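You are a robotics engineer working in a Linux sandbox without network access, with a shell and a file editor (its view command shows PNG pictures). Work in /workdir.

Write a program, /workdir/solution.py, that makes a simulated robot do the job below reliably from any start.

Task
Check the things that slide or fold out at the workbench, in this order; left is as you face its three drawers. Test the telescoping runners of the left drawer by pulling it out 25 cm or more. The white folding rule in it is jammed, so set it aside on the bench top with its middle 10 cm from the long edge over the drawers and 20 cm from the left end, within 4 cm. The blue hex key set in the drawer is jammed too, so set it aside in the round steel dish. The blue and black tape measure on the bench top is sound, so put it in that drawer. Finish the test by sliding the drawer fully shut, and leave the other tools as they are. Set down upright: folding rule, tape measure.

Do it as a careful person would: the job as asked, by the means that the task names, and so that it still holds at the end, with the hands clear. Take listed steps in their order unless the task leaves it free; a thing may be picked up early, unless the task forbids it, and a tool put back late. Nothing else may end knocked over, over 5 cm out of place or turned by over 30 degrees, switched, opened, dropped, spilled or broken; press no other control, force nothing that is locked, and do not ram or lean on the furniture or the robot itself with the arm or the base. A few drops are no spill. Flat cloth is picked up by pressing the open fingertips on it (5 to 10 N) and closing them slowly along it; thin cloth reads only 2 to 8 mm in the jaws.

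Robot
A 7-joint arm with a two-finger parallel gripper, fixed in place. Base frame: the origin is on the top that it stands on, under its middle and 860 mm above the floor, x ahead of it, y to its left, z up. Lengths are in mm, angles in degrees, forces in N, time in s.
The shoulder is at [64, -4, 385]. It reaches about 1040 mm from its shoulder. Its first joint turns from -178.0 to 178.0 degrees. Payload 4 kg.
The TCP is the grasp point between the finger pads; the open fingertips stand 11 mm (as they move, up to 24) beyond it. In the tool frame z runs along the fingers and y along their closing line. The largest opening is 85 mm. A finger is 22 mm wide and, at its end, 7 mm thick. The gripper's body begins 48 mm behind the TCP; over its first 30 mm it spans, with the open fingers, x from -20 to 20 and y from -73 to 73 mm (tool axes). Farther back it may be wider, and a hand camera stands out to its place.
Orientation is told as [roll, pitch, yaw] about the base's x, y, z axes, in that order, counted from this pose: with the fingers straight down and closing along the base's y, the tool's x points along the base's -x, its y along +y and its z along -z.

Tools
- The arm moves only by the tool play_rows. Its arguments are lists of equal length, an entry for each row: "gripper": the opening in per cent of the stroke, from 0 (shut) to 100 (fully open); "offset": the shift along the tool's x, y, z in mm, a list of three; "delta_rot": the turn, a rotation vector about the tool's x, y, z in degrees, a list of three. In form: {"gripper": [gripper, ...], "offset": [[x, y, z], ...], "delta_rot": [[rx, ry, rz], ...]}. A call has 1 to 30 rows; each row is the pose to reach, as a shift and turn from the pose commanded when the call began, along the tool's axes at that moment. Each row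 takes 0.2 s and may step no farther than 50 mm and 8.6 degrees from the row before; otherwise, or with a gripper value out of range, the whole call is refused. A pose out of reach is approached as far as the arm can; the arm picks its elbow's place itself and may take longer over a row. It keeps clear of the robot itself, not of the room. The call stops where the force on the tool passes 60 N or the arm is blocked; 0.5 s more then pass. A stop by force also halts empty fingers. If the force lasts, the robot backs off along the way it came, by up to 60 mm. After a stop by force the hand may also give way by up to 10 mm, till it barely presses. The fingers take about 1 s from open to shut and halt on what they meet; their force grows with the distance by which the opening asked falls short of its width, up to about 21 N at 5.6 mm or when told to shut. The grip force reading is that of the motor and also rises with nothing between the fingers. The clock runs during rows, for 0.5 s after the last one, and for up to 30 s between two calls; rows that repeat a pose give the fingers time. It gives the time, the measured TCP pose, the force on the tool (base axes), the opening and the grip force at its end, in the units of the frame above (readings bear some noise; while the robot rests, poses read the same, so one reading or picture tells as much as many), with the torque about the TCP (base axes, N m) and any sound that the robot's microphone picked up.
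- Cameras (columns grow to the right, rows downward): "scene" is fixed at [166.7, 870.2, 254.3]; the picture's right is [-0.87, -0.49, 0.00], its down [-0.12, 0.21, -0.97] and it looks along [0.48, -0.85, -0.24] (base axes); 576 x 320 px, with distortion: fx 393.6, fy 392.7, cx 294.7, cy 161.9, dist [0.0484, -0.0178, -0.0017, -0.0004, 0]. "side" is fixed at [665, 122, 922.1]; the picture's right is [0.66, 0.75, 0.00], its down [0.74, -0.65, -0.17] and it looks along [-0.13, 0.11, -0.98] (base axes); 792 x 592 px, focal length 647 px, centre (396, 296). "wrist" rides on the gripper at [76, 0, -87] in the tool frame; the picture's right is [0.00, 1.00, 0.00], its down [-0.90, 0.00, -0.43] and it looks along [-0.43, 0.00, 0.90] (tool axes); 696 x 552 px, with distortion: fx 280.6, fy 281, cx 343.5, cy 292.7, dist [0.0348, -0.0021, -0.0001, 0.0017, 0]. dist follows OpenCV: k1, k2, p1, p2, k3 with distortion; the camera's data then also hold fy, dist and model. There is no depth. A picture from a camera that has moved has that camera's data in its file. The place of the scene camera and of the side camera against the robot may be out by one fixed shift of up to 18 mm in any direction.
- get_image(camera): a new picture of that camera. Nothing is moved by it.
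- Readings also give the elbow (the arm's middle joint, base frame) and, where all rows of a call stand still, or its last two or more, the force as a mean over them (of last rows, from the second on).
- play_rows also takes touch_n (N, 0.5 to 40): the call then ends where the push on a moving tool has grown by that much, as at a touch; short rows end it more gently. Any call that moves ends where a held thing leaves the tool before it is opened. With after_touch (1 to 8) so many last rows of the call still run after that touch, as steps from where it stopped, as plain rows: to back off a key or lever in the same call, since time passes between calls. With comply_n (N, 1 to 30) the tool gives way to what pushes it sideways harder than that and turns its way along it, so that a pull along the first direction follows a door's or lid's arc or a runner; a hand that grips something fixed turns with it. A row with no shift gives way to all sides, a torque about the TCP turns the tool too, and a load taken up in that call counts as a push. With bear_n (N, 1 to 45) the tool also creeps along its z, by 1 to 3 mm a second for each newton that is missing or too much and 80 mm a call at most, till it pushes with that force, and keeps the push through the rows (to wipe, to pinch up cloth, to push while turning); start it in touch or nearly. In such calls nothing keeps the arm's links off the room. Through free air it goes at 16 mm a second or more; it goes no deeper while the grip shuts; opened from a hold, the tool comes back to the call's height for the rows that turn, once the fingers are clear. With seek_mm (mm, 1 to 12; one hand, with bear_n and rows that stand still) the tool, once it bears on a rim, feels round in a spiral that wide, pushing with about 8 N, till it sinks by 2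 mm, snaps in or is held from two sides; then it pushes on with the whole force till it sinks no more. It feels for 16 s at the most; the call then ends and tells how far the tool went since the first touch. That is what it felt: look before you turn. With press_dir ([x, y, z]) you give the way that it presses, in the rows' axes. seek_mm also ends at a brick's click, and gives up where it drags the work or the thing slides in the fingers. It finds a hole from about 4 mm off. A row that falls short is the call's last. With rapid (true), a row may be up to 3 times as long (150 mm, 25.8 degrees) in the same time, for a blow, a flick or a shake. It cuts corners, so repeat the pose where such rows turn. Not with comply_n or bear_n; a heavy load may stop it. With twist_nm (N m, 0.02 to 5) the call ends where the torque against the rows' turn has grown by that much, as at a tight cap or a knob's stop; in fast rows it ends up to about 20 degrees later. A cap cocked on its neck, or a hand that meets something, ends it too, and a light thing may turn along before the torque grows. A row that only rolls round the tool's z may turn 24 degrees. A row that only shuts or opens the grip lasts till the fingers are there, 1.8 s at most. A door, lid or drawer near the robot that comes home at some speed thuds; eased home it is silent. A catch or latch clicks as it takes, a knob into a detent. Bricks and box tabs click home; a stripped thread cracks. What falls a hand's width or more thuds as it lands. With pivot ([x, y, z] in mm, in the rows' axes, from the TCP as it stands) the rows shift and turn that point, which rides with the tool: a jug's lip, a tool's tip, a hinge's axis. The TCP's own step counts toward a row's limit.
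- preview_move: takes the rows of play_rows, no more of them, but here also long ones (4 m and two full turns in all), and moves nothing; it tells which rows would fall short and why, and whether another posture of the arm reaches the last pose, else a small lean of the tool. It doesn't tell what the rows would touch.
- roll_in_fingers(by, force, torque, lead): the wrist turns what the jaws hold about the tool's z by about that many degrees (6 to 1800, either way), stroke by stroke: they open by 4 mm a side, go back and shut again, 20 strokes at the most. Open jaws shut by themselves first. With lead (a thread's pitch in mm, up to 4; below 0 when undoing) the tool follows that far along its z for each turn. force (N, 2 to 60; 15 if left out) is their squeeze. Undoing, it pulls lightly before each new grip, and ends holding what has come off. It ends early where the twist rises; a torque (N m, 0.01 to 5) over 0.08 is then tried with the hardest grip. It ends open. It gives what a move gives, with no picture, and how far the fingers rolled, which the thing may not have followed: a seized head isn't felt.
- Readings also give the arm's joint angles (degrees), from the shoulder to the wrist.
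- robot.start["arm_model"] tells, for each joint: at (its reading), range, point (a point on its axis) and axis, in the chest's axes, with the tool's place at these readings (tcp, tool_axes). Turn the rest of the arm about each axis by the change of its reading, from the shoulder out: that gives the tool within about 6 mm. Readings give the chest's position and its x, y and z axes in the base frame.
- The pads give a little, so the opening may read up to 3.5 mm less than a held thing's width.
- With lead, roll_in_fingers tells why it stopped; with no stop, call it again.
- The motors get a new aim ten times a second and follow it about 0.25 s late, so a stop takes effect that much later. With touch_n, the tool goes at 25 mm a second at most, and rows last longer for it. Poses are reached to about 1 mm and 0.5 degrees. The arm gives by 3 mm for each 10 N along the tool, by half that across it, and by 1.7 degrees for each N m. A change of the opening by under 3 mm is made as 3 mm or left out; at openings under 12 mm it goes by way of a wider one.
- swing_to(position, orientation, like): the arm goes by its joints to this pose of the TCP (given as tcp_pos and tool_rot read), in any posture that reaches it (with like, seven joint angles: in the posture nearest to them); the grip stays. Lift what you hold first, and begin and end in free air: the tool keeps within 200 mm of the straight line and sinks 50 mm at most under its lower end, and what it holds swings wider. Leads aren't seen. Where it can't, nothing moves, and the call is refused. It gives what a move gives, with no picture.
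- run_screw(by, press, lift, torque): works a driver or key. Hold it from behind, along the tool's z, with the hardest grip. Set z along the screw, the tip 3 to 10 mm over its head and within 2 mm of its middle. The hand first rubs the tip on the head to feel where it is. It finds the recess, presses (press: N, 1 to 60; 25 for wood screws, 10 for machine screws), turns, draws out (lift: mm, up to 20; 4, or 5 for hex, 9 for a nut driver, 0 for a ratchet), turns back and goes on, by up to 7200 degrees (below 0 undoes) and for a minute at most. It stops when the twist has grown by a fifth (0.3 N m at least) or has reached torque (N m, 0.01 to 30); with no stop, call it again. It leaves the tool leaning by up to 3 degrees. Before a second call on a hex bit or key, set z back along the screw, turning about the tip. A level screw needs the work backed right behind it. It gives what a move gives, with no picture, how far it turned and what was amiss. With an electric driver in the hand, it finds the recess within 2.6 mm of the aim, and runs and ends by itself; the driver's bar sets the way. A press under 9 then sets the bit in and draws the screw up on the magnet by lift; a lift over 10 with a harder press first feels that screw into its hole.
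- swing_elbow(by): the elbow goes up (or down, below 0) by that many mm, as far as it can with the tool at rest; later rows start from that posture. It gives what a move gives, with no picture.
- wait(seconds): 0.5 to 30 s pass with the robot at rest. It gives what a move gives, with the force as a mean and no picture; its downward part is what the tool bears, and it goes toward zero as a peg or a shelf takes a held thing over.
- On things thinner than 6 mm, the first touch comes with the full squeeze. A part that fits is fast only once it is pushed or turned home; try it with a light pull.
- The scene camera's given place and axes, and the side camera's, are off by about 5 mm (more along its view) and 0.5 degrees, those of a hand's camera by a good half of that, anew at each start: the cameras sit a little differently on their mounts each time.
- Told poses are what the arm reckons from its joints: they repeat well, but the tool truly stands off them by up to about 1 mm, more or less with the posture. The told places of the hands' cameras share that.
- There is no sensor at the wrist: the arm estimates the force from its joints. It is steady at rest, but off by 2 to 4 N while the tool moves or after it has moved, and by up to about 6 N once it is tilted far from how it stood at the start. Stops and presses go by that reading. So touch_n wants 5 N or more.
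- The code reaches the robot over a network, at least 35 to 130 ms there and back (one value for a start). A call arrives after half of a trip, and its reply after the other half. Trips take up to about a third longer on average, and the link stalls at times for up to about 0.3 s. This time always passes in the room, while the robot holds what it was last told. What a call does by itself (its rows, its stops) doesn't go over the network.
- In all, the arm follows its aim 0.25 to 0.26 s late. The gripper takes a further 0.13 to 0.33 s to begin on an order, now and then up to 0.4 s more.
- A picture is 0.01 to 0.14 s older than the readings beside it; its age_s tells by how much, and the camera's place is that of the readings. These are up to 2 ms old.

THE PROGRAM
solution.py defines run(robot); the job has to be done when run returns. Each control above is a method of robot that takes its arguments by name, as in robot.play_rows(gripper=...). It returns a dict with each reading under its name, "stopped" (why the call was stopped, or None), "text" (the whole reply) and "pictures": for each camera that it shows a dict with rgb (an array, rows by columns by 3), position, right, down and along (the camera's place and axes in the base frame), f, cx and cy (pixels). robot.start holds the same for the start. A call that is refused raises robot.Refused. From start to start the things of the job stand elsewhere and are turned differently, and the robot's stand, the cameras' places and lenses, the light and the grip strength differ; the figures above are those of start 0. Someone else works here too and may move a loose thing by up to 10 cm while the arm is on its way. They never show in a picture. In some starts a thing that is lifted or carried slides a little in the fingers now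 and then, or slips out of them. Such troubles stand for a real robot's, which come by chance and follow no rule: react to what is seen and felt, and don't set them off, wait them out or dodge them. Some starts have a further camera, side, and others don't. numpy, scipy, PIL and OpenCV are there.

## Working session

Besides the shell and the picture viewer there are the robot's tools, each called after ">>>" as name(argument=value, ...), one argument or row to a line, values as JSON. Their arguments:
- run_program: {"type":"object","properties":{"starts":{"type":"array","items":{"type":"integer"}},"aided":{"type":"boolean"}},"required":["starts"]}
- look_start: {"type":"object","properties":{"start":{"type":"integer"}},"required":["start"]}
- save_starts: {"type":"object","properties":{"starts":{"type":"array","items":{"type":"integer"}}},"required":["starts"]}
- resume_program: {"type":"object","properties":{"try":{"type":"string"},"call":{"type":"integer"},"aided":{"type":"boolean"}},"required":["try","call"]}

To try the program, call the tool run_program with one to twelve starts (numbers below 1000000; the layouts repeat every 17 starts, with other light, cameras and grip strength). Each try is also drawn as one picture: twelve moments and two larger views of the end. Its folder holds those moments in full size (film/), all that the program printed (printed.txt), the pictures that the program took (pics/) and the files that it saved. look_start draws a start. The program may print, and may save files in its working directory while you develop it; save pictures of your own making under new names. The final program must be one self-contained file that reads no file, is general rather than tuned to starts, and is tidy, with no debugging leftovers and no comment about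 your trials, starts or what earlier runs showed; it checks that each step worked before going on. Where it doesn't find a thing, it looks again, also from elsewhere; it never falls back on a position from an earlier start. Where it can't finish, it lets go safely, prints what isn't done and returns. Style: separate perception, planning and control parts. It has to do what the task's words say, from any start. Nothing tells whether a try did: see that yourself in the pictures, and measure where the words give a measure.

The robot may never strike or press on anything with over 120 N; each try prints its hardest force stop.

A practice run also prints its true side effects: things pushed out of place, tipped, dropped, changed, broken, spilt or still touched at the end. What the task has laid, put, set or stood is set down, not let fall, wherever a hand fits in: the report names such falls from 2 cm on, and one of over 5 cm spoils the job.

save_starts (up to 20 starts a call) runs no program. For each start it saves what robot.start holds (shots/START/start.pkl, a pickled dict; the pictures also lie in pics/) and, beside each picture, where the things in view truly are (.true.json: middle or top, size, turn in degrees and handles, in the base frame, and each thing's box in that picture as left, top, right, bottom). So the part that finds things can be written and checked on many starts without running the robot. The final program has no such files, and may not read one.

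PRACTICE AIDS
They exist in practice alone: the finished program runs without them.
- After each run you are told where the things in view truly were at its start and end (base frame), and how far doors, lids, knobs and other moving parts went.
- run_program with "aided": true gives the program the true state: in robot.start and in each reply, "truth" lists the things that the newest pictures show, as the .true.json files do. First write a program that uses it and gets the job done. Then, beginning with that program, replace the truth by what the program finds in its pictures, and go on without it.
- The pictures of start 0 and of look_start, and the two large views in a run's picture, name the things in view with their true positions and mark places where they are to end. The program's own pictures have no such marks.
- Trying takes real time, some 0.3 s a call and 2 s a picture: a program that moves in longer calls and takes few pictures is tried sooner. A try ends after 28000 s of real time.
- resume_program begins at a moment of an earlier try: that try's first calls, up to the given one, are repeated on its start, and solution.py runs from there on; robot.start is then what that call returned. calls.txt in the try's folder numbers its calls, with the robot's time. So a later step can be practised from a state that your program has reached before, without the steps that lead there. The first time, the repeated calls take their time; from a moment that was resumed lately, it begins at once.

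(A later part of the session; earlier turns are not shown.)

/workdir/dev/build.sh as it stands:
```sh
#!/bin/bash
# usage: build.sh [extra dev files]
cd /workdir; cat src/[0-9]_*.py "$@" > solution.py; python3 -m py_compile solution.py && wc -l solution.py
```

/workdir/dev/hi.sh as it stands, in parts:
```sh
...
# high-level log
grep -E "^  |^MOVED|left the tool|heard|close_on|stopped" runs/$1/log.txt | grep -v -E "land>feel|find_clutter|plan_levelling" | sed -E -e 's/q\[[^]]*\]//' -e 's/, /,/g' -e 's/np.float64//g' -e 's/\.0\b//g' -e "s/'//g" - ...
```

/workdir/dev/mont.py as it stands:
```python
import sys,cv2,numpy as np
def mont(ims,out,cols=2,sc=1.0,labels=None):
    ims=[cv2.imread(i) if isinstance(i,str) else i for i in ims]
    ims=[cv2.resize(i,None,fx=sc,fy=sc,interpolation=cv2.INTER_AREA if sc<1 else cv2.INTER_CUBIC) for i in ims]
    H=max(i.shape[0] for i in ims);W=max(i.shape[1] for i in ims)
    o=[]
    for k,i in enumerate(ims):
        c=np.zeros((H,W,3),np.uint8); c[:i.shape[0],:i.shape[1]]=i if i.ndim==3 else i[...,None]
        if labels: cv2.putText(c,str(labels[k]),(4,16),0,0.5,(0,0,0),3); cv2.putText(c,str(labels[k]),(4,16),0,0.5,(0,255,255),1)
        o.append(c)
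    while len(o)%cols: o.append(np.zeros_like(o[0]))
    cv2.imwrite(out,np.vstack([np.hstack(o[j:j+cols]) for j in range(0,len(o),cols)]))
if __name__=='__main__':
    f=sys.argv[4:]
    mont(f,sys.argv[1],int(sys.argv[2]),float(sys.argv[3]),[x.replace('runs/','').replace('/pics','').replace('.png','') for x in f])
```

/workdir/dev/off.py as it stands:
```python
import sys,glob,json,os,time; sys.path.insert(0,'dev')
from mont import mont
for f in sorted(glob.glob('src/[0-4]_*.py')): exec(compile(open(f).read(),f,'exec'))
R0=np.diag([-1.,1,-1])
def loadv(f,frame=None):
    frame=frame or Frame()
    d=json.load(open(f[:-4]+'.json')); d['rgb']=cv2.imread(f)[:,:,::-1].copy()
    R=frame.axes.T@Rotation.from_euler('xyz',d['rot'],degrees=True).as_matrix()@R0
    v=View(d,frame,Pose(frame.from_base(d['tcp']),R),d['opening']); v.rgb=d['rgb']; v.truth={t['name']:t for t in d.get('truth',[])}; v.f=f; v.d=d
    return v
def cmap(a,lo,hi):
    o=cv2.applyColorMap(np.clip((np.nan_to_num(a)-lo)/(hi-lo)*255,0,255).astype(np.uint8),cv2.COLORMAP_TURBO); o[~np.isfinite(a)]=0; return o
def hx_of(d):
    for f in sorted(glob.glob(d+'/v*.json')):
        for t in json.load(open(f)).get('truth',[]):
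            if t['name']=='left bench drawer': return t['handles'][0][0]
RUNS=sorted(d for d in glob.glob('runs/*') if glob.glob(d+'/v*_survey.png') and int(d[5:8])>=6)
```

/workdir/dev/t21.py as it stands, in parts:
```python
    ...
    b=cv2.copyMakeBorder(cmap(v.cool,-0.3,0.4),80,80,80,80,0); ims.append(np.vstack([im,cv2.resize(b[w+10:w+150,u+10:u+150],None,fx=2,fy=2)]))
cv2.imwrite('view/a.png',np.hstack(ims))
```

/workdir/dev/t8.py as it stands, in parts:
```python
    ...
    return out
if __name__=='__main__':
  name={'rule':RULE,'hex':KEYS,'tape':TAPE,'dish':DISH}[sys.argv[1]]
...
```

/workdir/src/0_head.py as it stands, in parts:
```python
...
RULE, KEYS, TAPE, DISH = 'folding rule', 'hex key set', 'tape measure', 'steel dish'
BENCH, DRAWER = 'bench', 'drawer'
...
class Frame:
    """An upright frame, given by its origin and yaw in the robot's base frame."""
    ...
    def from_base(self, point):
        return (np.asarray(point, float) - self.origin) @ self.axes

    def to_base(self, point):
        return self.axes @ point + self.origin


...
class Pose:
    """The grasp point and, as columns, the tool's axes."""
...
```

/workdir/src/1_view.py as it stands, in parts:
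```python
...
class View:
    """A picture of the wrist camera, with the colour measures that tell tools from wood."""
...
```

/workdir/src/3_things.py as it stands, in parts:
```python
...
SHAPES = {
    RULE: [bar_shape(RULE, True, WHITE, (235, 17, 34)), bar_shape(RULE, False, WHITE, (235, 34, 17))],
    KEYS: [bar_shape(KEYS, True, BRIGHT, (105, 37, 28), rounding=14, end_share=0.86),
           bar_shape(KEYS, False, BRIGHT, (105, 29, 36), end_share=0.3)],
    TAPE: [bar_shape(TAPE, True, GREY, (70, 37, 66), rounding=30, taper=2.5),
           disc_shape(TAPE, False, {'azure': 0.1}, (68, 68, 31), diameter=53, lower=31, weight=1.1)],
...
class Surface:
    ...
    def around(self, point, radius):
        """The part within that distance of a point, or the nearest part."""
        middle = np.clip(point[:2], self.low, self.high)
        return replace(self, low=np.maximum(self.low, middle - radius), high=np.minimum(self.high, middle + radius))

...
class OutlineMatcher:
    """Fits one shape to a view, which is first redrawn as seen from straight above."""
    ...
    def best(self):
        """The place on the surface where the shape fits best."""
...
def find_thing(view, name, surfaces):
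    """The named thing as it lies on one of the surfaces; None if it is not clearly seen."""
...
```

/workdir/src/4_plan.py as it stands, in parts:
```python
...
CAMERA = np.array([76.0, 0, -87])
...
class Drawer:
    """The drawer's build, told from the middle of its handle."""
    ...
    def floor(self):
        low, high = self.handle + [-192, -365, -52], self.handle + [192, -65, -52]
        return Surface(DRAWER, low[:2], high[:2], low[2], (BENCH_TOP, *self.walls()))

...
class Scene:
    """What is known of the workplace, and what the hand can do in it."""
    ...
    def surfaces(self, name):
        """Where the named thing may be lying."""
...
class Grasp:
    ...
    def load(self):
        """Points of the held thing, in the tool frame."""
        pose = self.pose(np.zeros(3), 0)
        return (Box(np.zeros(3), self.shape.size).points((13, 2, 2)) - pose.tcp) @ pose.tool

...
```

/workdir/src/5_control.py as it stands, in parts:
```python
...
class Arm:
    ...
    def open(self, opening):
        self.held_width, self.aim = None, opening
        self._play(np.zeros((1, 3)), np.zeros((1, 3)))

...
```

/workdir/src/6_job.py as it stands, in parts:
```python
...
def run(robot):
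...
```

>>> run_program(
  starts=[1001,1002,1003,1004,1005,1006,1007,1008,1009,1010,1011,1012],
)

```text
start 1001: the program ran to its end; ended at 277 s after 182 calls; force stops 0; side effects: none; picture: runs/037_start1001/film.png
truly, at the start (base frame, mm): left bench drawer middle [630.0, -66.0, -130.0], slid to 0.0 (shut 0.0, open 330.0); workbench top [170.0, -245.0, 0.0], turned 180.0 degrees; steel parts dish middle [520.0, 0.0, 21.0], turned 180.0 degrees; tape measure middle [680.0, -80.0, 33.0], turned 180.0 degrees; perch foot with nails middle [760.0, -280.0, 34.0], turned -90.0 degrees; right nail middle [738.0, -362.0, 82.0], slid to 0.0 (shut 0.0, open 24.0); marking pencil middle [481.0, -300.0, 4.0], turned 176.0 degrees; drill trigger middle [588.0, -432.0, 121.0], slid to -0.0 (shut 0.0, open 8.0); cordless drill middle [604.0, -430.0, 96.0], turned -172.0 degrees; drill chuck middle [519.0, -442.0, 165.0], turned to 0.0 degrees (shut 0.0, open 360.0); perch foot with screws middle [890.0, -280.0, 34.0], turned -90.0 degrees; short perch rail middle [260.0, -185.0, 19.0], turned -179.0 degrees; sanding block middle [270.0, -335.0, 15.0], turned 174.0 degrees; hammer middle [780.0, -550.0, 16.0], turned -178.0 degrees
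truly, at the end (base frame, mm): left bench drawer middle [630.0, -66.0, -130.0], slid to -0.0 (shut 0.0, open 330.0); folding rule middle [765.0, 39.0, 17.0], turned 180.0 degrees; workbench top [170.0, -245.0, 0.0], turned 180.0 degrees; hex key set middle [520.0, 3.0, 28.0], turned 180.0 degrees; steel parts dish middle [520.0, 0.0, 21.0], turned 180.0 degrees; tape measure middle [561.0, -37.0, -128.0], turned 180.0 degrees
truly, parts that move: left bench drawer slides from 0 (shut) to 330 (open) mm: 0 at the start, 0 to 302.9 on the way, -0 at the end; right nail slides from 0 (shut) to 24 (open) mm: 0 at the start, 0 to 0 on the way, 0 at the end; drill trigger slides from 0 (shut) to 8 (open) mm: -0 at the start, -0 to -0 on the way, -0 at the end; drill chuck turns from 0 (shut) to 360 (open) degrees: 0 at the start, 0 to 0 on the way, 0 at the end; left nail slides from 0 (shut) to 24 (open) mm: 0 at the start, 0 to 0 on the way, 0 at the end; right screw slides from 0 (shut) to 28 (open) mm: 0 at the start, 0 to 0 on the way, 0 at the end; middle bench drawer slides from 0 (shut) to 330 (open) mm: 0 at the start, 0 to 0 on the way, 0 at the end

start 1002: the program ran to its end; ended at 256 s after 154 calls; force stops 0; side effects: none; picture: runs/037_start1002/film.png
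truly, at the start (base frame, mm): left bench drawer middle [580.0, -66.0, -130.0], slid to 0.0 (shut 0.0, open 330.0); workbench top [120.0, -245.0, 0.0], turned 180.0 degrees; steel parts dish middle [470.0, 0.0, 21.0], turned 180.0 degrees; tape measure middle [630.0, -80.0, 33.0], turned 180.0 degrees; drill chuck middle [470.0, -441.0, 165.0], turned to 0.0 degrees (shut 0.0, open 360.0); drill direction switch middle [567.0, -424.0, 140.0], slid to 0.0 (shut 0.0, open 8.0); drill trigger middle [539.0, -432.0, 121.0], slid to -0.0 (shut 0.0, open 8.0); cordless drill middle [554.0, -429.0, 96.0], turned -172.0 degrees; marking pencil middle [431.0, -300.0, 4.0], turned 176.0 degrees; perch foot with nails middle [710.0, -280.0, 34.0], turned -90.0 degrees; short perch rail middle [210.0, -185.0, 19.0], turned -179.0 degrees; right screw middle [818.0, -362.0, 83.0], slid to 0.0 (shut 0.0, open 28.0); sanding block middle [220.0, -335.0, 15.0], turned 174.0 degrees; perch foot with screws middle [840.0, -280.0, 34.0], turned -90.0 degrees; wing nut middle [270.0, -430.0, 10.0], turned 180.0 degrees; left screw middle [862.0, -362.0, 83.0], slid to 0.0 (shut 0.0, open 28.0)
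truly, at the end (base frame, mm): left bench drawer middle [580.0, -66.0, -130.0], slid to 0.0 (shut 0.0, open 330.0); folding rule middle [721.0, 41.0, 17.0], turned 180.0 degrees; workbench top [120.0, -245.0, 0.0], turned 180.0 degrees; hex key set middle [471.0, 2.0, 28.0], turned -180.0 degrees; steel parts dish middle [470.0, 0.0, 21.0], turned -180.0 degrees; tape measure middle [511.0, -16.0, -128.0], turned 180.0 degrees
truly, parts that move: left bench drawer slides from 0 (shut) to 330 (open) mm: 0 at the start, 0 to 300.3 on the way, 0 at the end; drill chuck turns from 0 (shut) to 360 (open) degrees: 0 at the start, 0 to 0 on the way, 0 at the end; drill direction switch slides from 0 (shut) to 8 (open) mm: 0 at the start, 0 to 0 on the way, 0 at the end; drill trigger slides from 0 (shut) to 8 (open) mm: -0 at the start, -0 to -0 on the way, -0 at the end; right screw slides from 0 (shut) to 28 (open) mm: 0 at the start, 0 to 0 on the way, 0 at the end; left screw slides from 0 (shut) to 28 (open) mm: 0 at the start, 0 to 0 on the way, 0 at the end; right nail slides from 0 (shut) to 24 (open) mm: 0 at the start, 0 to 0 on the way, 0 at the end; left nail slides from 0 (shut) to 24 (open) mm: 0 at the start, 0 to 0 on the way, 0 at the end

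start 1003: the program ran to its end; ended at 292 s after 202 calls; force stops 0; side effects: none; picture: runs/037_start1003/film.png
truly, at the start (base frame, mm): left bench drawer middle [630.0, -66.0, -130.0], slid to 0.0 (shut 0.0, open 330.0); steel parts dish middle [520.0, 0.0, 21.0], turned 180.0 degrees; tape measure middle [680.0, -80.0, 33.0], turned 180.0 degrees
truly, at the end (base frame, mm): left bench drawer middle [630.0, -66.0, -130.0], slid to 0.0 (shut 0.0, open 330.0); folding rule middle [771.0, 39.0, 17.0], turned -180.0 degrees; hex key set middle [521.0, 2.0, 28.0], turned 180.0 degrees; steel parts dish middle [520.0, 0.0, 21.0], turned 180.0 degrees; tape measure middle [562.0, -17.0, -128.0], turned -180.0 degrees
truly, parts that move: left bench drawer slides from 0 (shut) to 330 (open) mm: 0 at the start, 0 to 300.5 on the way, 0 at the end; right nail slides from 0 (shut) to 24 (open) mm: 0 at the start, 0 to 0 on the way, 0 at the end; left nail slides from 0 (shut) to 24 (open) mm: 0 at the start, 0 to 0 on the way, 0 at the end; right screw slides from 0 (shut) to 28 (open) mm: 0 at the start, 0 to 0 on the way, 0 at the end; drill chuck turns from 0 (shut) to 360 (open) degrees: 0 at the start, 0 to 0 on the way, 0 at the end; drill trigger slides from 0 (shut) to 8 (open) mm: -0 at the start, -0 to -0 on the way, -0 at the end; middle bench drawer slides from 0 (shut) to 330 (open) mm: 0 at the start, 0 to 0 on the way, 0 at the end

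start 1004: the program ran to its end; ended at 231 s after 150 calls; force stops 0; side effects: none; picture: runs/037_start1004/film.png
truly, at the start (base frame, mm): left bench drawer middle [630.0, -66.0, -130.0], slid to 0.0 (shut 0.0, open 330.0); workbench top [170.0, -245.0, 0.0], turned 180.0 degrees; steel parts dish middle [520.0, 0.0, 21.0], turned 180.0 degrees; tape measure middle [680.0, -80.0, 33.0], turned 180.0 degrees
truly, at the end (base frame, mm): left bench drawer middle [630.0, -66.0, -130.0], slid to -0.0 (shut 0.0, open 330.0); folding rule middle [771.0, 38.0, 17.0], turned 180.0 degrees; workbench top [170.0, -245.0, 0.0], turned 180.0 degrees; hex key set middle [523.0, 1.0, 28.0], turned 180.0 degrees; steel parts dish middle [520.0, 0.0, 21.0], turned 180.0 degrees; tape measure middle [560.0, -17.0, -128.0], turned 180.0 degrees
truly, parts that move: left bench drawer slides from 0 (shut) to 330 (open) mm: 0 at the start, 0 to 302.9 on the way, -0 at the end; right nail slides from 0 (shut) to 24 (open) mm: 0 at the start, 0 to 0 on the way, 0 at the end; left nail slides from 0 (shut) to 24 (open) mm: 0 at the start, 0 to 0 on the way, 0 at the end; right screw slides from 0 (shut) to 28 (open) mm: 0 at the start, 0 to 0 on the way, 0 at the end; drill chuck turns from 0 (shut) to 360 (open) degrees: 0 at the start, 0 to 0 on the way, 0 at the end; drill trigger slides from 0 (shut) to 8 (open) mm: -0 at the start, -0 to -0 on the way, -0 at the end; middle bench drawer slides from 0 (shut) to 330 (open) mm: 0 at the start, 0 to 0 on the way, 0 at the end

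start 1005: the program ran to its end; ended at 244 s after 151 calls; force stops 0; side effects: none; picture: runs/037_start1005/film.png
truly, at the start (base frame, mm): left bench drawer middle [580.0, -66.0, -130.0], slid to 0.0 (shut 0.0, open 330.0); steel parts dish middle [470.0, 0.0, 21.0], turned 180.0 degrees; tape measure middle [630.0, -80.0, 33.0], turned 180.0 degrees
truly, at the end (base frame, mm): left bench drawer middle [580.0, -66.0, -130.0], slid to -0.0 (shut 0.0, open 330.0); folding rule middle [721.0, 37.0, 17.0], turned 180.0 degrees; hex key set middle [470.0, 2.0, 28.0], turned -180.0 degrees; steel parts dish middle [470.0, 0.0, 21.0], turned 180.0 degrees; tape measure middle [511.0, -17.0, -128.0], turned 180.0 degrees
truly, parts that move: left bench drawer slides from 0 (shut) to 330 (open) mm: 0 at the start, 0 to 301.7 on the way, -0 at the end; right nail slides from 0 (shut) to 24 (open) mm: 0 at the start, 0 to 0 on the way, 0 at the end; left nail slides from 0 (shut) to 24 (open) mm: 0 at the start, 0 to 0 on the way, 0 at the end; right screw slides from 0 (shut) to 28 (open) mm: 0 at the start, 0 to 0 on the way, 0 at the end; left screw slides from 0 (shut) to 28 (open) mm: 0 at the start, 0 to 0 on the way, 0 at the end; drill chuck turns from 0 (shut) to 360 (open) degrees: 0 at the start, 0 to 0 on the way, 0 at the end; drill trigger slides from 0 (shut) to 8 (open) mm: -0 at the start, -0 to -0 on the way, -0 at the end; middle bench drawer slides from 0 (shut) to 330 (open) mm: 0 at the start, 0 to 0 on the way, 0 at the end

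start 1006: the program ran to its end; ended at 241 s after 150 calls; force stops 0; side effects: none; picture: runs/037_start1006/film.png
truly, at the start (base frame, mm): left bench drawer middle [680.0, -66.0, -130.0], slid to 0.0 (shut 0.0, open 330.0); steel parts dish middle [570.0, 0.0, 21.0], turned 180.0 degrees; tape measure middle [730.0, -80.0, 33.0], turned 180.0 degrees
truly, at the end (base frame, mm): left bench drawer middle [680.0, -66.0, -130.0], slid to -0.0 (shut 0.0, open 330.0); folding rule middle [815.0, 43.0, 17.0], turned 179.0 degrees; hex key set middle [568.0, 4.0, 28.0], turned 180.0 degrees; steel parts dish middle [570.0, 0.0, 21.0], turned 180.0 degrees; tape measure middle [608.0, -16.0, -128.0], turned 179.0 degrees
truly, parts that move: left bench drawer slides from 0 (shut) to 330 (open) mm: 0 at the start, 0 to 301.4 on the way, -0 at the end; right nail slides from 0 (shut) to 24 (open) mm: 0 at the start, 0 to 0 on the way, 0 at the end; left nail slides from 0 (shut) to 24 (open) mm: 0 at the start, 0 to 0 on the way, 0 at the end; drill chuck turns from 0 (shut) to 360 (open) degrees: 0 at the start, 0 to 0 on the way, 0 at the end; drill trigger slides from 0 (shut) to 8 (open) mm: -0 at the start, -0 to -0 on the way, -0 at the end; middle bench drawer slides from 0 (shut) to 330 (open) mm: 0 at the start, 0 to 0 on the way, 0 at the end

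start 1007: the program ran to its end; ended at 233 s after 148 calls; force stops 0; side effects: none; picture: runs/037_start1007/film.png
truly, at the start (base frame, mm): left bench drawer middle [630.0, -66.0, -130.0], slid to 0.0 (shut 0.0, open 330.0); steel parts dish middle [520.0, 0.0, 21.0], turned 180.0 degrees; tape measure middle [680.0, -80.0, 33.0], turned 180.0 degrees
truly, at the end (base frame, mm): left bench drawer middle [630.0, -66.0, -130.0], slid to -0.0 (shut 0.0, open 330.0); folding rule middle [769.0, 41.0, 17.0], turned 180.0 degrees; hex key set middle [519.0, 0.0, 28.0], turned -180.0 degrees; steel parts dish middle [520.0, 0.0, 21.0], turned 180.0 degrees; tape measure middle [560.0, -37.0, -128.0], turned -180.0 degrees
truly, parts that move: left bench drawer slides from 0 (shut) to 330 (open) mm: 0 at the start, 0 to 302.6 on the way, -0 at the end; right nail slides from 0 (shut) to 24 (open) mm: 0 at the start, 0 to 0 on the way, 0 at the end; left nail slides from 0 (shut) to 24 (open) mm: 0 at the start, 0 to 0 on the way, 0 at the end; right screw slides from 0 (shut) to 28 (open) mm: 0 at the start, 0 to 0 on the way, 0 at the end; drill chuck turns from 0 (shut) to 360 (open) degrees: 0 at the start, 0 to 0 on the way, 0 at the end; drill trigger slides from 0 (shut) to 8 (open) mm: -0 at the start, -0 to -0 on the way, -0 at the end; middle bench drawer slides from 0 (shut) to 330 (open) mm: 0 at the start, 0 to 0 on the way, 0 at the end

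start 1008: the program ran to its end; ended at 297 s after 189 calls; force stops 0; side effects: none; picture: runs/037_start1008/film.png
truly, at the start (base frame, mm): left bench drawer middle [630.0, -66.0, -130.0], slid to 0.0 (shut 0.0, open 330.0); steel parts dish middle [520.0, 0.0, 21.0], turned 180.0 degrees; tape measure middle [680.0, -80.0, 33.0], turned 180.0 degrees; marking pencil middle [481.0, -300.0, 4.0], turned 176.0 degrees; drill chuck middle [520.0, -441.0, 165.0], turned to 0.0 degrees (shut 0.0, open 360.0); drill direction switch middle [617.0, -424.0, 140.0], slid to 0.0 (shut 0.0, open 8.0); drill trigger middle [589.0, -432.0, 121.0], slid to -0.0 (shut 0.0, open 8.0); perch foot with nails middle [760.0, -280.0, 34.0], turned -90.0 degrees; cordless drill middle [604.0, -429.0, 96.0], turned -172.0 degrees; right nail middle [738.0, -362.0, 82.0], slid to 0.0 (shut 0.0, open 24.0); short perch rail middle [260.0, -185.0, 19.0], turned -179.0 degrees; left nail middle [782.0, -362.0, 82.0], slid to 0.0 (shut 0.0, open 24.0); sanding block middle [270.0, -335.0, 15.0], turned 174.0 degrees
truly, at the end (base frame, mm): left bench drawer middle [630.0, -66.0, -130.0], slid to 0.0 (shut 0.0, open 330.0); folding rule middle [772.0, 40.0, 17.0], turned -180.0 degrees; hex key set middle [526.0, 2.0, 28.0], turned -180.0 degrees; steel parts dish middle [520.0, 0.0, 21.0], turned 180.0 degrees; tape measure middle [560.0, -16.0, -128.0], turned -180.0 degrees
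truly, parts that move: left bench drawer slides from 0 (shut) to 330 (open) mm: 0 at the start, 0 to 298.7 on the way, 0 at the end; drill chuck turns from 0 (shut) to 360 (open) degrees: 0 at the start, 0 to 0 on the way, 0 at the end; drill direction switch slides from 0 (shut) to 8 (open) mm: 0 at the start, 0 to 0 on the way, 0 at the end; drill trigger slides from 0 (shut) to 8 (open) mm: -0 at the start, -0 to -0 on the way, -0 at the end; right nail slides from 0 (shut) to 24 (open) mm: 0 at the start, 0 to 0 on the way, 0 at the end; left nail slides from 0 (shut) to 24 (open) mm: 0 at the start, 0 to 0 on the way, 0 at the end; right screw slides from 0 (shut) to 28 (open) mm: 0 at the start, 0 to 0 on the way, 0 at the end; middle bench drawer slides from 0 (shut) to 330 (open) mm: 0 at the start, 0 to 0 on the way, 0 at the end

start 1009: the program ran to its end; ended at 455 s after 296 calls; force stops 0; side effects: none; picture: runs/037_start1009/film.png
truly, at the start (base frame, mm): left bench drawer middle [630.0, -66.0, -130.0], slid to 0.0 (shut 0.0, open 330.0); workbench top [170.0, -245.0, 0.0], turned 180.0 degrees; steel parts dish middle [520.0, 0.0, 21.0], turned 180.0 degrees; tape measure middle [680.0, -80.0, 33.0], turned 180.0 degrees; perch foot with nails middle [760.0, -280.0, 34.0], turned -90.0 degrees; marking pencil middle [481.0, -300.0, 4.0], turned 176.0 degrees; right nail middle [738.0, -362.0, 82.0], slid to 0.0 (shut 0.0, open 24.0); left nail middle [782.0, -362.0, 82.0], slid to 0.0 (shut 0.0, open 24.0); cordless drill middle [604.0, -429.0, 96.0], turned -172.0 degrees; drill chuck middle [520.0, -441.0, 165.0], turned to 0.0 degrees (shut 0.0, open 360.0); perch foot with screws middle [890.0, -280.0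, 34.0], turned -90.0 degrees; right screw middle [868.0, -362.0, 83.0], slid to 0.0 (shut 0.0, open 28.0); short perch rail middle [260.0, -185.0, 19.0], turned -179.0 degrees; left screw middle [912.0, -362.0, 83.0], slid to 0.0 (shut 0.0, open 28.0)
truly, at the end (base frame, mm): left bench drawer middle [630.0, -66.0, -130.0], slid to -0.0 (shut 0.0, open 330.0); folding rule middle [768.0, 36.0, 17.0], turned 0.0 degrees; workbench top [170.0, -245.0, 0.0], turned 180.0 degrees; hex key set middle [520.0, -1.0, 28.0], turned 180.0 degrees; steel parts dish middle [520.0, 0.0, 21.0], turned 180.0 degrees; tape measure middle [563.0, -16.0, -128.0], turned 180.0 degrees
truly, parts that move: left bench drawer slides from 0 (shut) to 330 (open) mm: 0 at the start, 0 to 298.1 on the way, -0 at the end; right nail slides from 0 (shut) to 24 (open) mm: 0 at the start, 0 to 0 on the way, 0 at the end; left nail slides from 0 (shut) to 24 (open) mm: 0 at the start, 0 to 0 on the way, 0 at the end; drill chuck turns from 0 (shut) to 360 (open) degrees: 0 at the start, 0 to 0 on the way, 0 at the end; right screw slides from 0 (shut) to 28 (open) mm: 0 at the start, 0 to 0 on the way, 0 at the end; left screw slides from 0 (shut) to 28 (open) mm: 0 at the start, 0 to 0 on the way, 0 at the end; middle bench drawer slides from 0 (shut) to 330 (open) mm: 0 at the start, 0 to 0 on the way, 0 at the end

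start 1010: the program ran to its end; ended at 239 s after 151 calls; force stops 0; side effects: none; picture: runs/037_start1010/film.png
truly, at the start (base frame, mm): left bench drawer middle [630.0, -66.0, -130.0], slid to 0.0 (shut 0.0, open 330.0); steel parts dish middle [520.0, 0.0, 21.0], turned 180.0 degrees; tape measure middle [680.0, -80.0, 33.0], turned 180.0 degrees
truly, at the end (base frame, mm): left bench drawer middle [630.0, -66.0, -130.0], slid to -0.0 (shut 0.0, open 330.0); folding rule middle [771.0, 40.0, 17.0], turned -180.0 degrees; hex key set middle [522.0, 1.0, 28.0], turned 180.0 degrees; steel parts dish middle [520.0, 0.0, 21.0], turned 180.0 degrees; tape measure middle [560.0, -37.0, -128.0], turned 180.0 degrees
truly, parts that move: left bench drawer slides from 0 (shut) to 330 (open) mm: 0 at the start, 0 to 300.1 on the way, -0 at the end; right nail slides from 0 (shut) to 24 (open) mm: 0 at the start, 0 to 0 on the way, 0 at the end; left nail slides from 0 (shut) to 24 (open) mm: 0 at the start, 0 to 0 on the way, 0 at the end; right screw slides from 0 (shut) to 28 (open) mm: 0 at the start, 0 to 0 on the way, 0 at the end; drill chuck turns from 0 (shut) to 360 (open) degrees: 0 at the start, 0 to 0 on the way, 0 at the end; left screw slides from 0 (shut) to 28 (open) mm: 0 at the start, 0 to 0 on the way, 0 at the end; middle bench drawer slides from 0 (shut) to 330 (open) mm: 0 at the start, 0 to 0 on the way, 0 at the end

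start 1011: the program ran to its end; ended at 230 s after 147 calls; force stops 0; side effects: none; picture: runs/037_start1011/film.png
truly, at the start (base frame, mm): left bench drawer middle [630.0, -66.0, -130.0], slid to 0.0 (shut 0.0, open 330.0); steel parts dish middle [520.0, 0.0, 21.0], turned 180.0 degrees; tape measure middle [680.0, -80.0, 33.0], turned 180.0 degrees
truly, at the end (base frame, mm): left bench drawer middle [630.0, -66.0, -130.0], slid to -0.0 (shut 0.0, open 330.0); folding rule middle [774.0, 38.0, 17.0], turned 180.0 degrees; hex key set middle [521.0, 0.0, 28.0], turned 180.0 degrees; steel parts dish middle [520.0, 0.0, 21.0], turned 180.0 degrees; tape measure middle [562.0, -17.0, -128.0], turned 180.0 degrees
truly, parts that move: left bench drawer slides from 0 (shut) to 330 (open) mm: 0 at the start, 0 to 301.5 on the way, -0 at the end; right nail slides from 0 (shut) to 24 (open) mm: 0 at the start, 0 to 0 on the way, 0 at the end; left nail slides from 0 (shut) to 24 (open) mm: 0 at the start, 0 to 0 on the way, 0 at the end; right screw slides from 0 (shut) to 28 (open) mm: 0 at the start, 0 to 0 on the way, 0 at the end; drill chuck turns from 0 (shut) to 360 (open) degrees: 0 at the start, 0 to 0 on the way, 0 at the end; drill trigger slides from 0 (shut) to 8 (open) mm: -0 at the start, -0 to -0 on the way, -0 at the end; middle bench drawer slides from 0 (shut) to 330 (open) mm: 0 at the start, 0 to 0 on the way, 0 at the end

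start 1012: the program ran to its end; ended at 231 s after 150 calls; force stops 0; side effects: none; picture: runs/037_start1012/film.png
truly, at the start (base frame, mm): left bench drawer middle [630.0, -66.0, -130.0], slid to 0.0 (shut 0.0, open 330.0); workbench top [170.0, -245.0, 0.0], turned 180.0 degrees; steel parts dish middle [520.0, 0.0, 21.0], turned 180.0 degrees; tape measure middle [680.0, -80.0, 33.0], turned 180.0 degrees
truly, at the end (base frame, mm): left bench drawer middle [630.0, -66.0, -130.0], slid to 0.0 (shut 0.0, open 330.0); folding rule middle [772.0, 41.0, 17.0], turned -180.0 degrees; workbench top [170.0, -245.0, 0.0], turned 180.0 degrees; hex key set middle [524.0, 1.0, 28.0], turned -180.0 degrees; steel parts dish middle [520.0, 0.0, 21.0], turned 180.0 degrees; tape measure middle [558.0, -16.0, -128.0], turned -180.0 degrees
truly, parts that move: left bench drawer slides from 0 (shut) to 330 (open) mm: 0 at the start, 0 to 297.8 on the way, 0 at the end; right nail slides from 0 (shut) to 24 (open) mm: 0 at the start, 0 to 0 on the way, 0 at the end; left nail slides from 0 (shut) to 24 (open) mm: 0 at the start, 0 to 0 on the way, 0 at the end; right screw slides from 0 (shut) to 28 (open) mm: 0 at the start, 0 to 0 on the way, 0 at the end; drill chuck turns from 0 (shut) to 360 (open) degrees: 0 at the start, 0 to 0 on the way, 0 at the end; drill trigger slides from 0 (shut) to 8 (open) mm: -0 at the start, -0 to -0 on the way, -0 at the end; middle bench drawer slides from 0 (shut) to 330 (open) mm: 0 at the start, 0 to 0 on the way, 0 at the end
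```

```bash
cd /workdir; ls runs/037_start1009 runs/037_start1009/pics | head -20; cat runs/037_start*/printed.txt | head; head -5 runs/037_start1009/calls.txt; for s in 1001 1003 1008 1009 1004; do echo $s $(grep -c get_image runs/037_start$s/calls.txt); done
```

```text
runs/037_start1009:
calls.txt
film
film.png
pics
printed.txt
solution.py

runs/037_start1009/pics:
000_scene.json
000_scene.png
000_side.json
000_side.png
000_wrist.json
000_wrist.png
004_wrist.json
004_wrist.png
006_wrist.json
006_wrist.png
009_wrist.json
1 1.3 s play_rows
2 7.9 s swing_to
3 8.0 s get_image
4 9.8 s play_rows
5 9.9 s get_image
1001 33
1003 34
1008 31
1009 48
1004 25
```

View /workdir/runs/037_start1009/film.png

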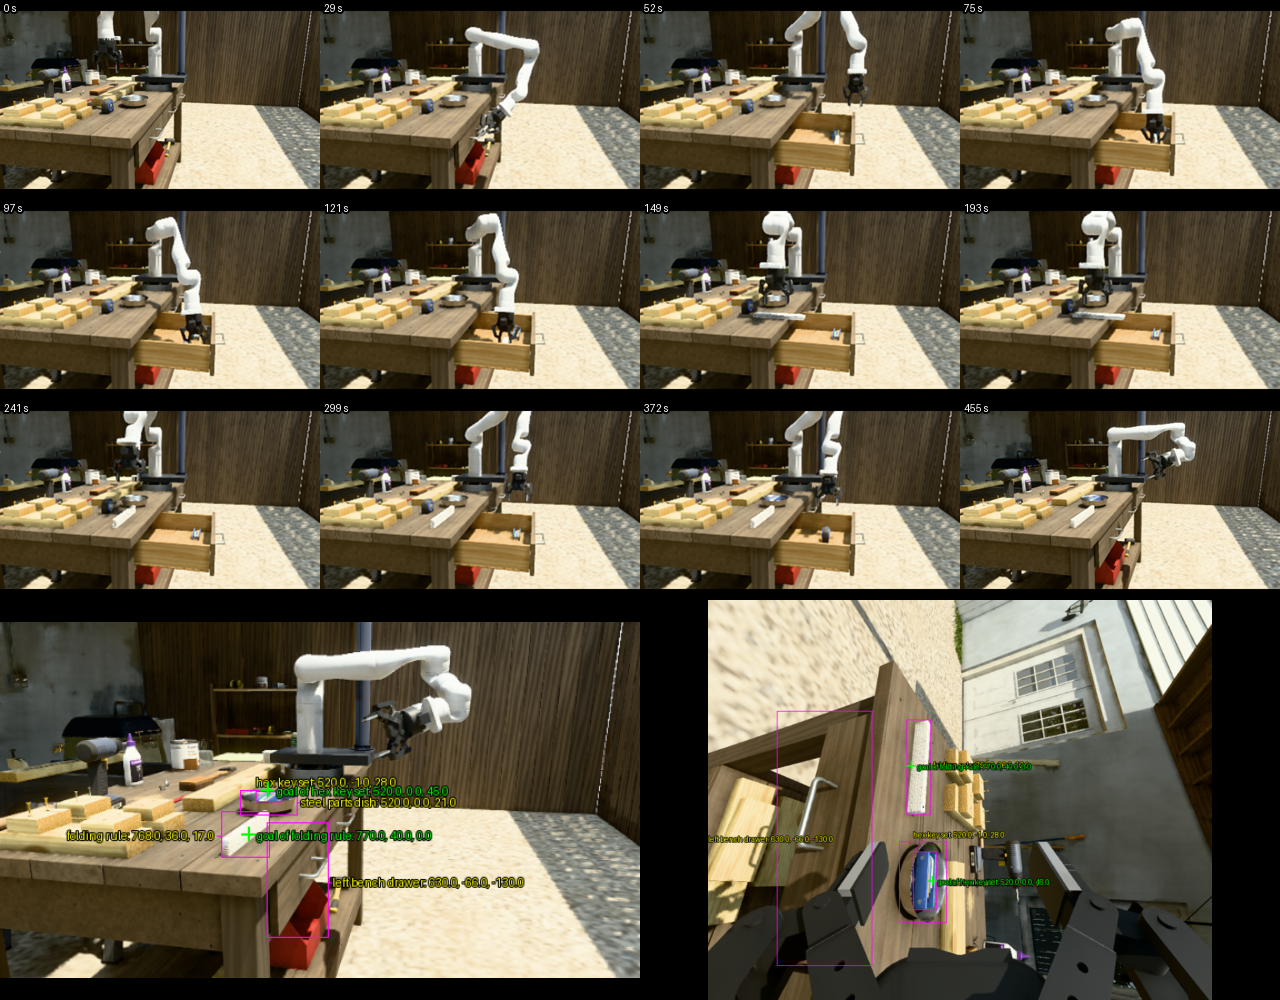

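```bash
cd /workdir && cat > dev/strip.py <<'E'
import sys,glob,cv2,numpy as np
def strip(run,lo,hi,w=200,cols=9):
    fs=[f for f in sorted(glob.glob(f'runs/{run}/pics/*_wrist.png'))][1:][lo:hi]
    ims=[]
    for f in fs:
        im=cv2.imread(f); H,W=im.shape[:2]; im=im[:int(H*.85),int(W*.1):int(W*.9)]; im=cv2.resize(im,(w,int(w*.84)),interpolation=cv2.INTER_AREA)
        cv2.putText(im,run[-4:]+':'+f.split('/')[-1][:3],(2,12),0,.42,(0,0,0),3); cv2.putText(im,run[-4:]+':'+f.split('/')[-1][:3],(2,12),0,.42,(0,255,255),1); ims.append(im)
    while len(ims)%cols: ims.append(ims[0]*0)
    return np.vstack([np.hstack(ims[i:i+cols]) for i in range(0,len(ims),cols)])
if __name__=='__main__':
    cv2.imwrite('view/a.png',np.vstack([strip(a.split(':')[0],*map(int,a.split(':')[1:])) for a in sys.argv[1:]]))
E
python3 dev/strip.py 037_start1001:6:24 037_start1003:6:33 037_start1008:6:24
```

```text
(no output)
```

View /workdir/view/a.png

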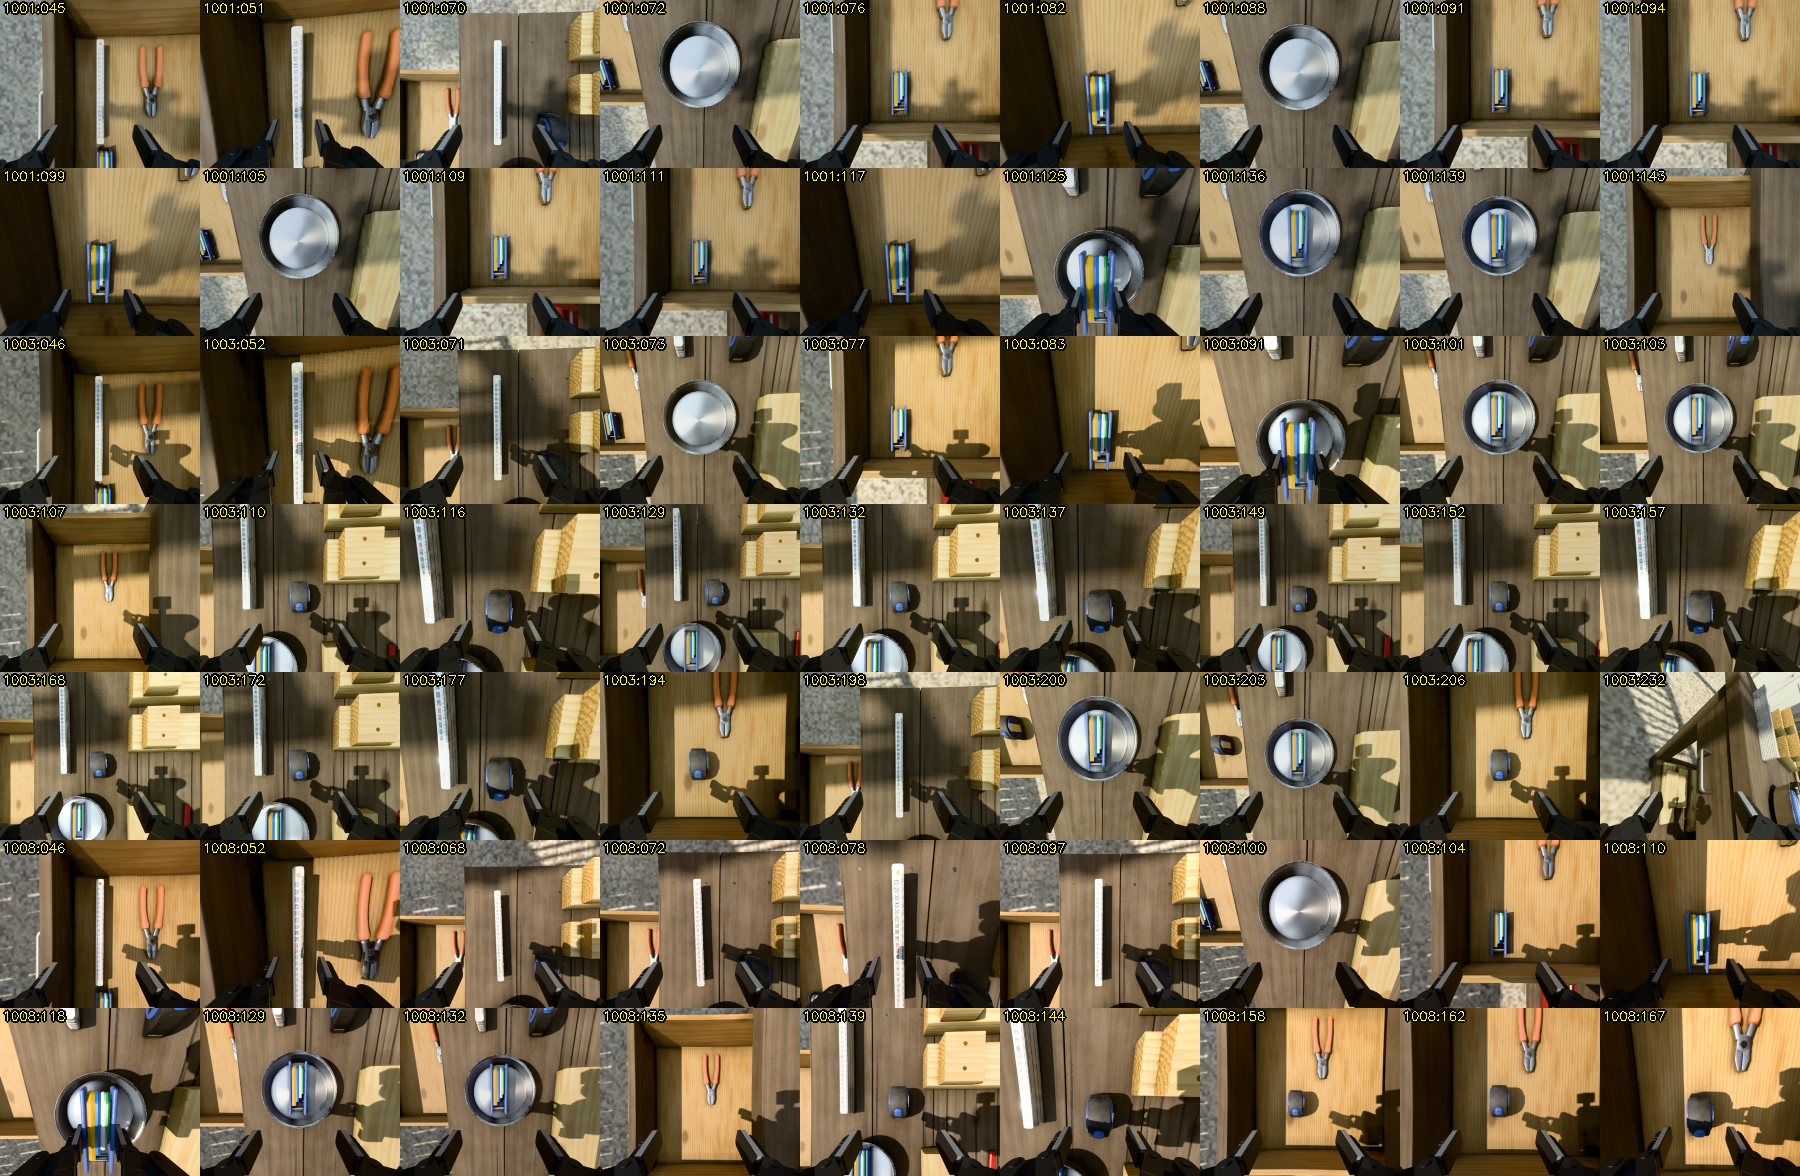

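```bash
cd /workdir && dev/build.sh dev/hooks.py
```

```text
1420 solution.py
```

>>> run_program(
  starts=[1001,1003],
  aided=true,
)

```text
start 1001: the program ran to its end; ended at 234 s after 150 calls; force stops 0; side effects: none; picture: runs/038_start1001/film.png
truly, at the start (base frame, mm): left bench drawer middle [630.0, -66.0, -130.0], slid to 0.0 (shut 0.0, open 330.0); workbench top [170.0, -245.0, 0.0], turned 180.0 degrees; steel parts dish middle [520.0, 0.0, 21.0], turned 180.0 degrees; tape measure middle [680.0, -80.0, 33.0], turned 180.0 degrees; perch foot with nails middle [760.0, -280.0, 34.0], turned -90.0 degrees; right nail middle [738.0, -362.0, 82.0], slid to 0.0 (shut 0.0, open 24.0); marking pencil middle [481.0, -300.0, 4.0], turned 176.0 degrees; drill trigger middle [588.0, -432.0, 121.0], slid to -0.0 (shut 0.0, open 8.0); cordless drill middle [604.0, -430.0, 96.0], turned -172.0 degrees; drill chuck middle [519.0, -442.0, 165.0], turned to 0.0 degrees (shut 0.0, open 360.0); perch foot with screws middle [890.0, -280.0, 34.0], turned -90.0 degrees; short perch rail middle [260.0, -185.0, 19.0], turned -179.0 degrees; sanding block middle [270.0, -335.0, 15.0], turned 174.0 degrees; hammer middle [780.0, -550.0, 16.0], turned -178.0 degrees
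truly, at the end (base frame, mm): left bench drawer middle [630.0, -66.0, -130.0], slid to -0.0 (shut 0.0, open 330.0); folding rule middle [764.0, 41.0, 17.0], turned -180.0 degrees; workbench top [170.0, -245.0, 0.0], turned 180.0 degrees; hex key set middle [518.0, 2.0, 28.0], turned 180.0 degrees; steel parts dish middle [520.0, 0.0, 21.0], turned 180.0 degrees; tape measure middle [560.0, -37.0, -128.0], turned 180.0 degrees
truly, parts that move: left bench drawer slides from 0 (shut) to 330 (open) mm: 0 at the start, 0 to 299.5 on the way, -0 at the end; right nail slides from 0 (shut) to 24 (open) mm: 0 at the start, 0 to 0 on the way, 0 at the end; drill trigger slides from 0 (shut) to 8 (open) mm: -0 at the start, -0 to -0 on the way, -0 at the end; drill chuck turns from 0 (shut) to 360 (open) degrees: 0 at the start, 0 to 0 on the way, 0 at the end; left nail slides from 0 (shut) to 24 (open) mm: 0 at the start, 0 to 0 on the way, 0 at the end; right screw slides from 0 (shut) to 28 (open) mm: 0 at the start, 0 to 0 on the way, 0 at the end; middle bench drawer slides from 0 (shut) to 330 (open) mm: 0 at the start, 0 to 0 on the way, 0 at the end
slips 0 pics 25 []

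start 1003: the program ran to its end; ended at 227 s after 148 calls; force stops 0; side effects: none; picture: runs/038_start1003/film.png
truly, at the start (base frame, mm): left bench drawer middle [630.0, -66.0, -130.0], slid to 0.0 (shut 0.0, open 330.0); steel parts dish middle [520.0, 0.0, 21.0], turned 180.0 degrees; tape measure middle [680.0, -80.0, 33.0], turned 180.0 degrees
truly, at the end (base frame, mm): left bench drawer middle [630.0, -66.0, -130.0], slid to 0.0 (shut 0.0, open 330.0); folding rule middle [770.0, 38.0, 17.0], turned 180.0 degrees; hex key set middle [520.0, 2.0, 28.0], turned -180.0 degrees; steel parts dish middle [520.0, 0.0, 21.0], turned 180.0 degrees; tape measure middle [562.0, -16.0, -128.0], turned 180.0 degrees
truly, parts that move: left bench drawer slides from 0 (shut) to 330 (open) mm: 0 at the start, 0 to 297.9 on the way, 0 at the end; right nail slides from 0 (shut) to 24 (open) mm: 0 at the start, 0 to 0 on the way, 0 at the end; left nail slides from 0 (shut) to 24 (open) mm: 0 at the start, 0 to 0 on the way, 0 at the end; right screw slides from 0 (shut) to 28 (open) mm: 0 at the start, 0 to 0 on the way, 0 at the end; drill chuck turns from 0 (shut) to 360 (open) degrees: 0 at the start, 0 to 0 on the way, 0 at the end; drill trigger slides from 0 (shut) to 8 (open) mm: -0 at the start, -0 to -0 on the way, -0 at the end; middle bench drawer slides from 0 (shut) to 330 (open) mm: 0 at the start, 0 to 0 on the way, 0 at the end
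slips 0 pics 25 []
```

```bash
cd /workdir && cat runs/037_start1001/pics/082_wrist.json | head -c 700; echo; cat > dev/t29.py <<'E'
exec(open('dev/off.py').read())
def loadp(f,fr,op):
    d=json.load(open(f[:-4]+'.json')); d['rgb']=cv2.imread(f)[:,:,::-1].copy()
    A=np.array([d['right'],d['down'],d['along']]).T; C=np.array([[0,1,0],[-.904,0,-.427],[-.427,0,.904]]).T; R=A@C.T
    tcp=np.array(d['position'])-R@CAMERA
    v=View(d,fr,Pose(fr.from_base(tcp),R),op); v.rgb=d['rgb']; v.tcp=tcp; return v
if __name__=='__main__':
  fr=Frame(np.array([970.,140,0]),0.); sc=Scene(fr); sc.drawer=Drawer(fr.from_base([630,167,-108.5]),302)
  for n in (76,82,91,94,99,109,111,117):
    v=loadp(f'runs/037_start1001/pics/{n:03d}_wrist.png',fr,65 if n in(82,99,117) else 85); s=sc.drawer.floor()
    print(n,v.tcp.round(),[(t.shape.upright,fr.to_base(t.foot).round(),round(t.yaw),round(t.score,2)) for t in [OutlineMatcher(v,sh,s).best() for sh in SHAPES[KEYS]]])
  for n in (110,116,129,132,137,149,152,157,168,172,177):
    v=loadp(f'runs/037_start1003/pics/{n:03d}_wrist.png',fr,65 if n in(116,137,157,177) else 85); s=sc.surfaces(TAPE)[BENCH].around(np.array([-290,-220]),80)
    t=find_thing(v,TAPE,[s]); print(n,v.tcp.round(),t and (t.shape.upright,fr.to_base(t.foot).round(),round(t.yaw),round(t.score,2)))
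E
python3 dev/t29.py | sed 's/np.float64//g; s/array//g'; sed -n '97,150p' runs/037_start1003/calls.txt | awk '{printf "%s:%s%s ",$1,$2,($4=="get_image"?"P":"")}'
```

```text
{"position": [557.9, 335.9, 21.8], "right": [-0.0368, -0.9993, -0.008], "down": [-0.9346, 0.0316, 0.3545], "along": [-0.354, 0.0205, -0.9351], "f": 280.6, "cx": 343.5, "cy": 292.7, "fy": 281.0, "dist": [0.0348, -0.0021, -0.0001, 0.0017, 0], "model": "radial", "age_s": 0.071}
76 [434. 340. -12.] [(True, ([ 495.,  338., -160.]), -2, (0.91)), (False, ([ 483.,  343., -160.]), -2, (0.36))]
82 [489. 339. -71.] [(True, ([ 494.,  339., -160.]), 3, (0.86)), (False, ([ 516.,  340., -160.]), -1, (0.42))]
91 [427. 340. -12.] [(True, ([ 495.,  337., -160.]), 0, (0.92)), (False, ([ 505.,  342., -160.]), 2, (0.39))]
94 [437. 337. -12.] [(True, ([ 496.,  338., -160.]), 0, (0.95)), (False, ([ 482.,  343., -160.]), -2, (0.36))]
99 [490. 339. -71.] [(True, ([ 494.,  339., -160.]), 3, (0.85)), (False, ([ 516.,  340., -160.]), -1, (0.43))]
109 [426. 340. -11.] [(True, ([ 495.,  338., -160.]), 0, (0.92)), (False, ([ 481.,  343., -160.]), -2, (0.35))]
111 [437. 341. -13.] [(True, ([ 495.,  339., -160.]), -2, (0.92)), (False, ([ 483.,  343., -160.]), -3, (0.35))]
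117 [491. 337. -70.] [(True, ([ 494.,  340., -160.]), 2, (0.85)), (False, ([ 515.,  343., -160.]), 4, (0.42))]
110 [625. -77. 149.] (True, ([682., -78.,   0.]), 3, (0.88))
116 [665. -79. 100.] (True, ([682., -79.,   0.]), 0, (0.82))
129 [603. -16. 190.] (True, ([676., -54.,   0.]), 6, (0.89))
132 [619. -54. 150.] (True, ([675., -55.,   0.]), 3, (0.89))
137 [659. -55. 100.] (True, ([676., -55.,   0.]), 4, (0.85))
149 [618. -54. 189.] (True, ([673., -53.,   0.]), 2, (0.86))
152 [615. -52. 150.] (True, ([673., -53.,   0.]), 3, (0.88))
157 [658. -53. 100.] (True, ([674., -53.,   0.]), 2, (0.86))
168 [616. -53. 190.] (True, ([678., -52.,   0.]), 2, (0.86))
172 [621. -51. 150.] (True, ([677., -51.,   0.]), 3, (0.9))
177 [661. -52. 100.] (True, ([679., -52.,   0.]), 4, (0.87))
97:148.6 98:149.3 99:150.1 100:152.0 101:153.1 102:154.8 103:155.9 104:157.0 105:158.2 106:158.3P 107:160.1 108:161.0 109:161.0P 110:161.9 111:162.9 112:164.1 113:165.5 114:165.5P 115:168.6 116:170.3 117:171.1 118:171.8 119:173.9 120:175.5 121:176.6 122:177.7 123:179.1 124:179.2P 125:180.7 126:181.4 127:181.5P 128:182.5 129:183.5 130:184.7 131:186.1 132:186.1P 133:189.2 134:190.7 135:191.5 136:192.2 137:194.1 138:195.4 139:196.4 140:197.4 141:198.6 142:198.7P 143:200.2 144:200.9 145:200.9P 146:201.8 147:203.0 148:204.3 149:205.6 150:205.6P 
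```

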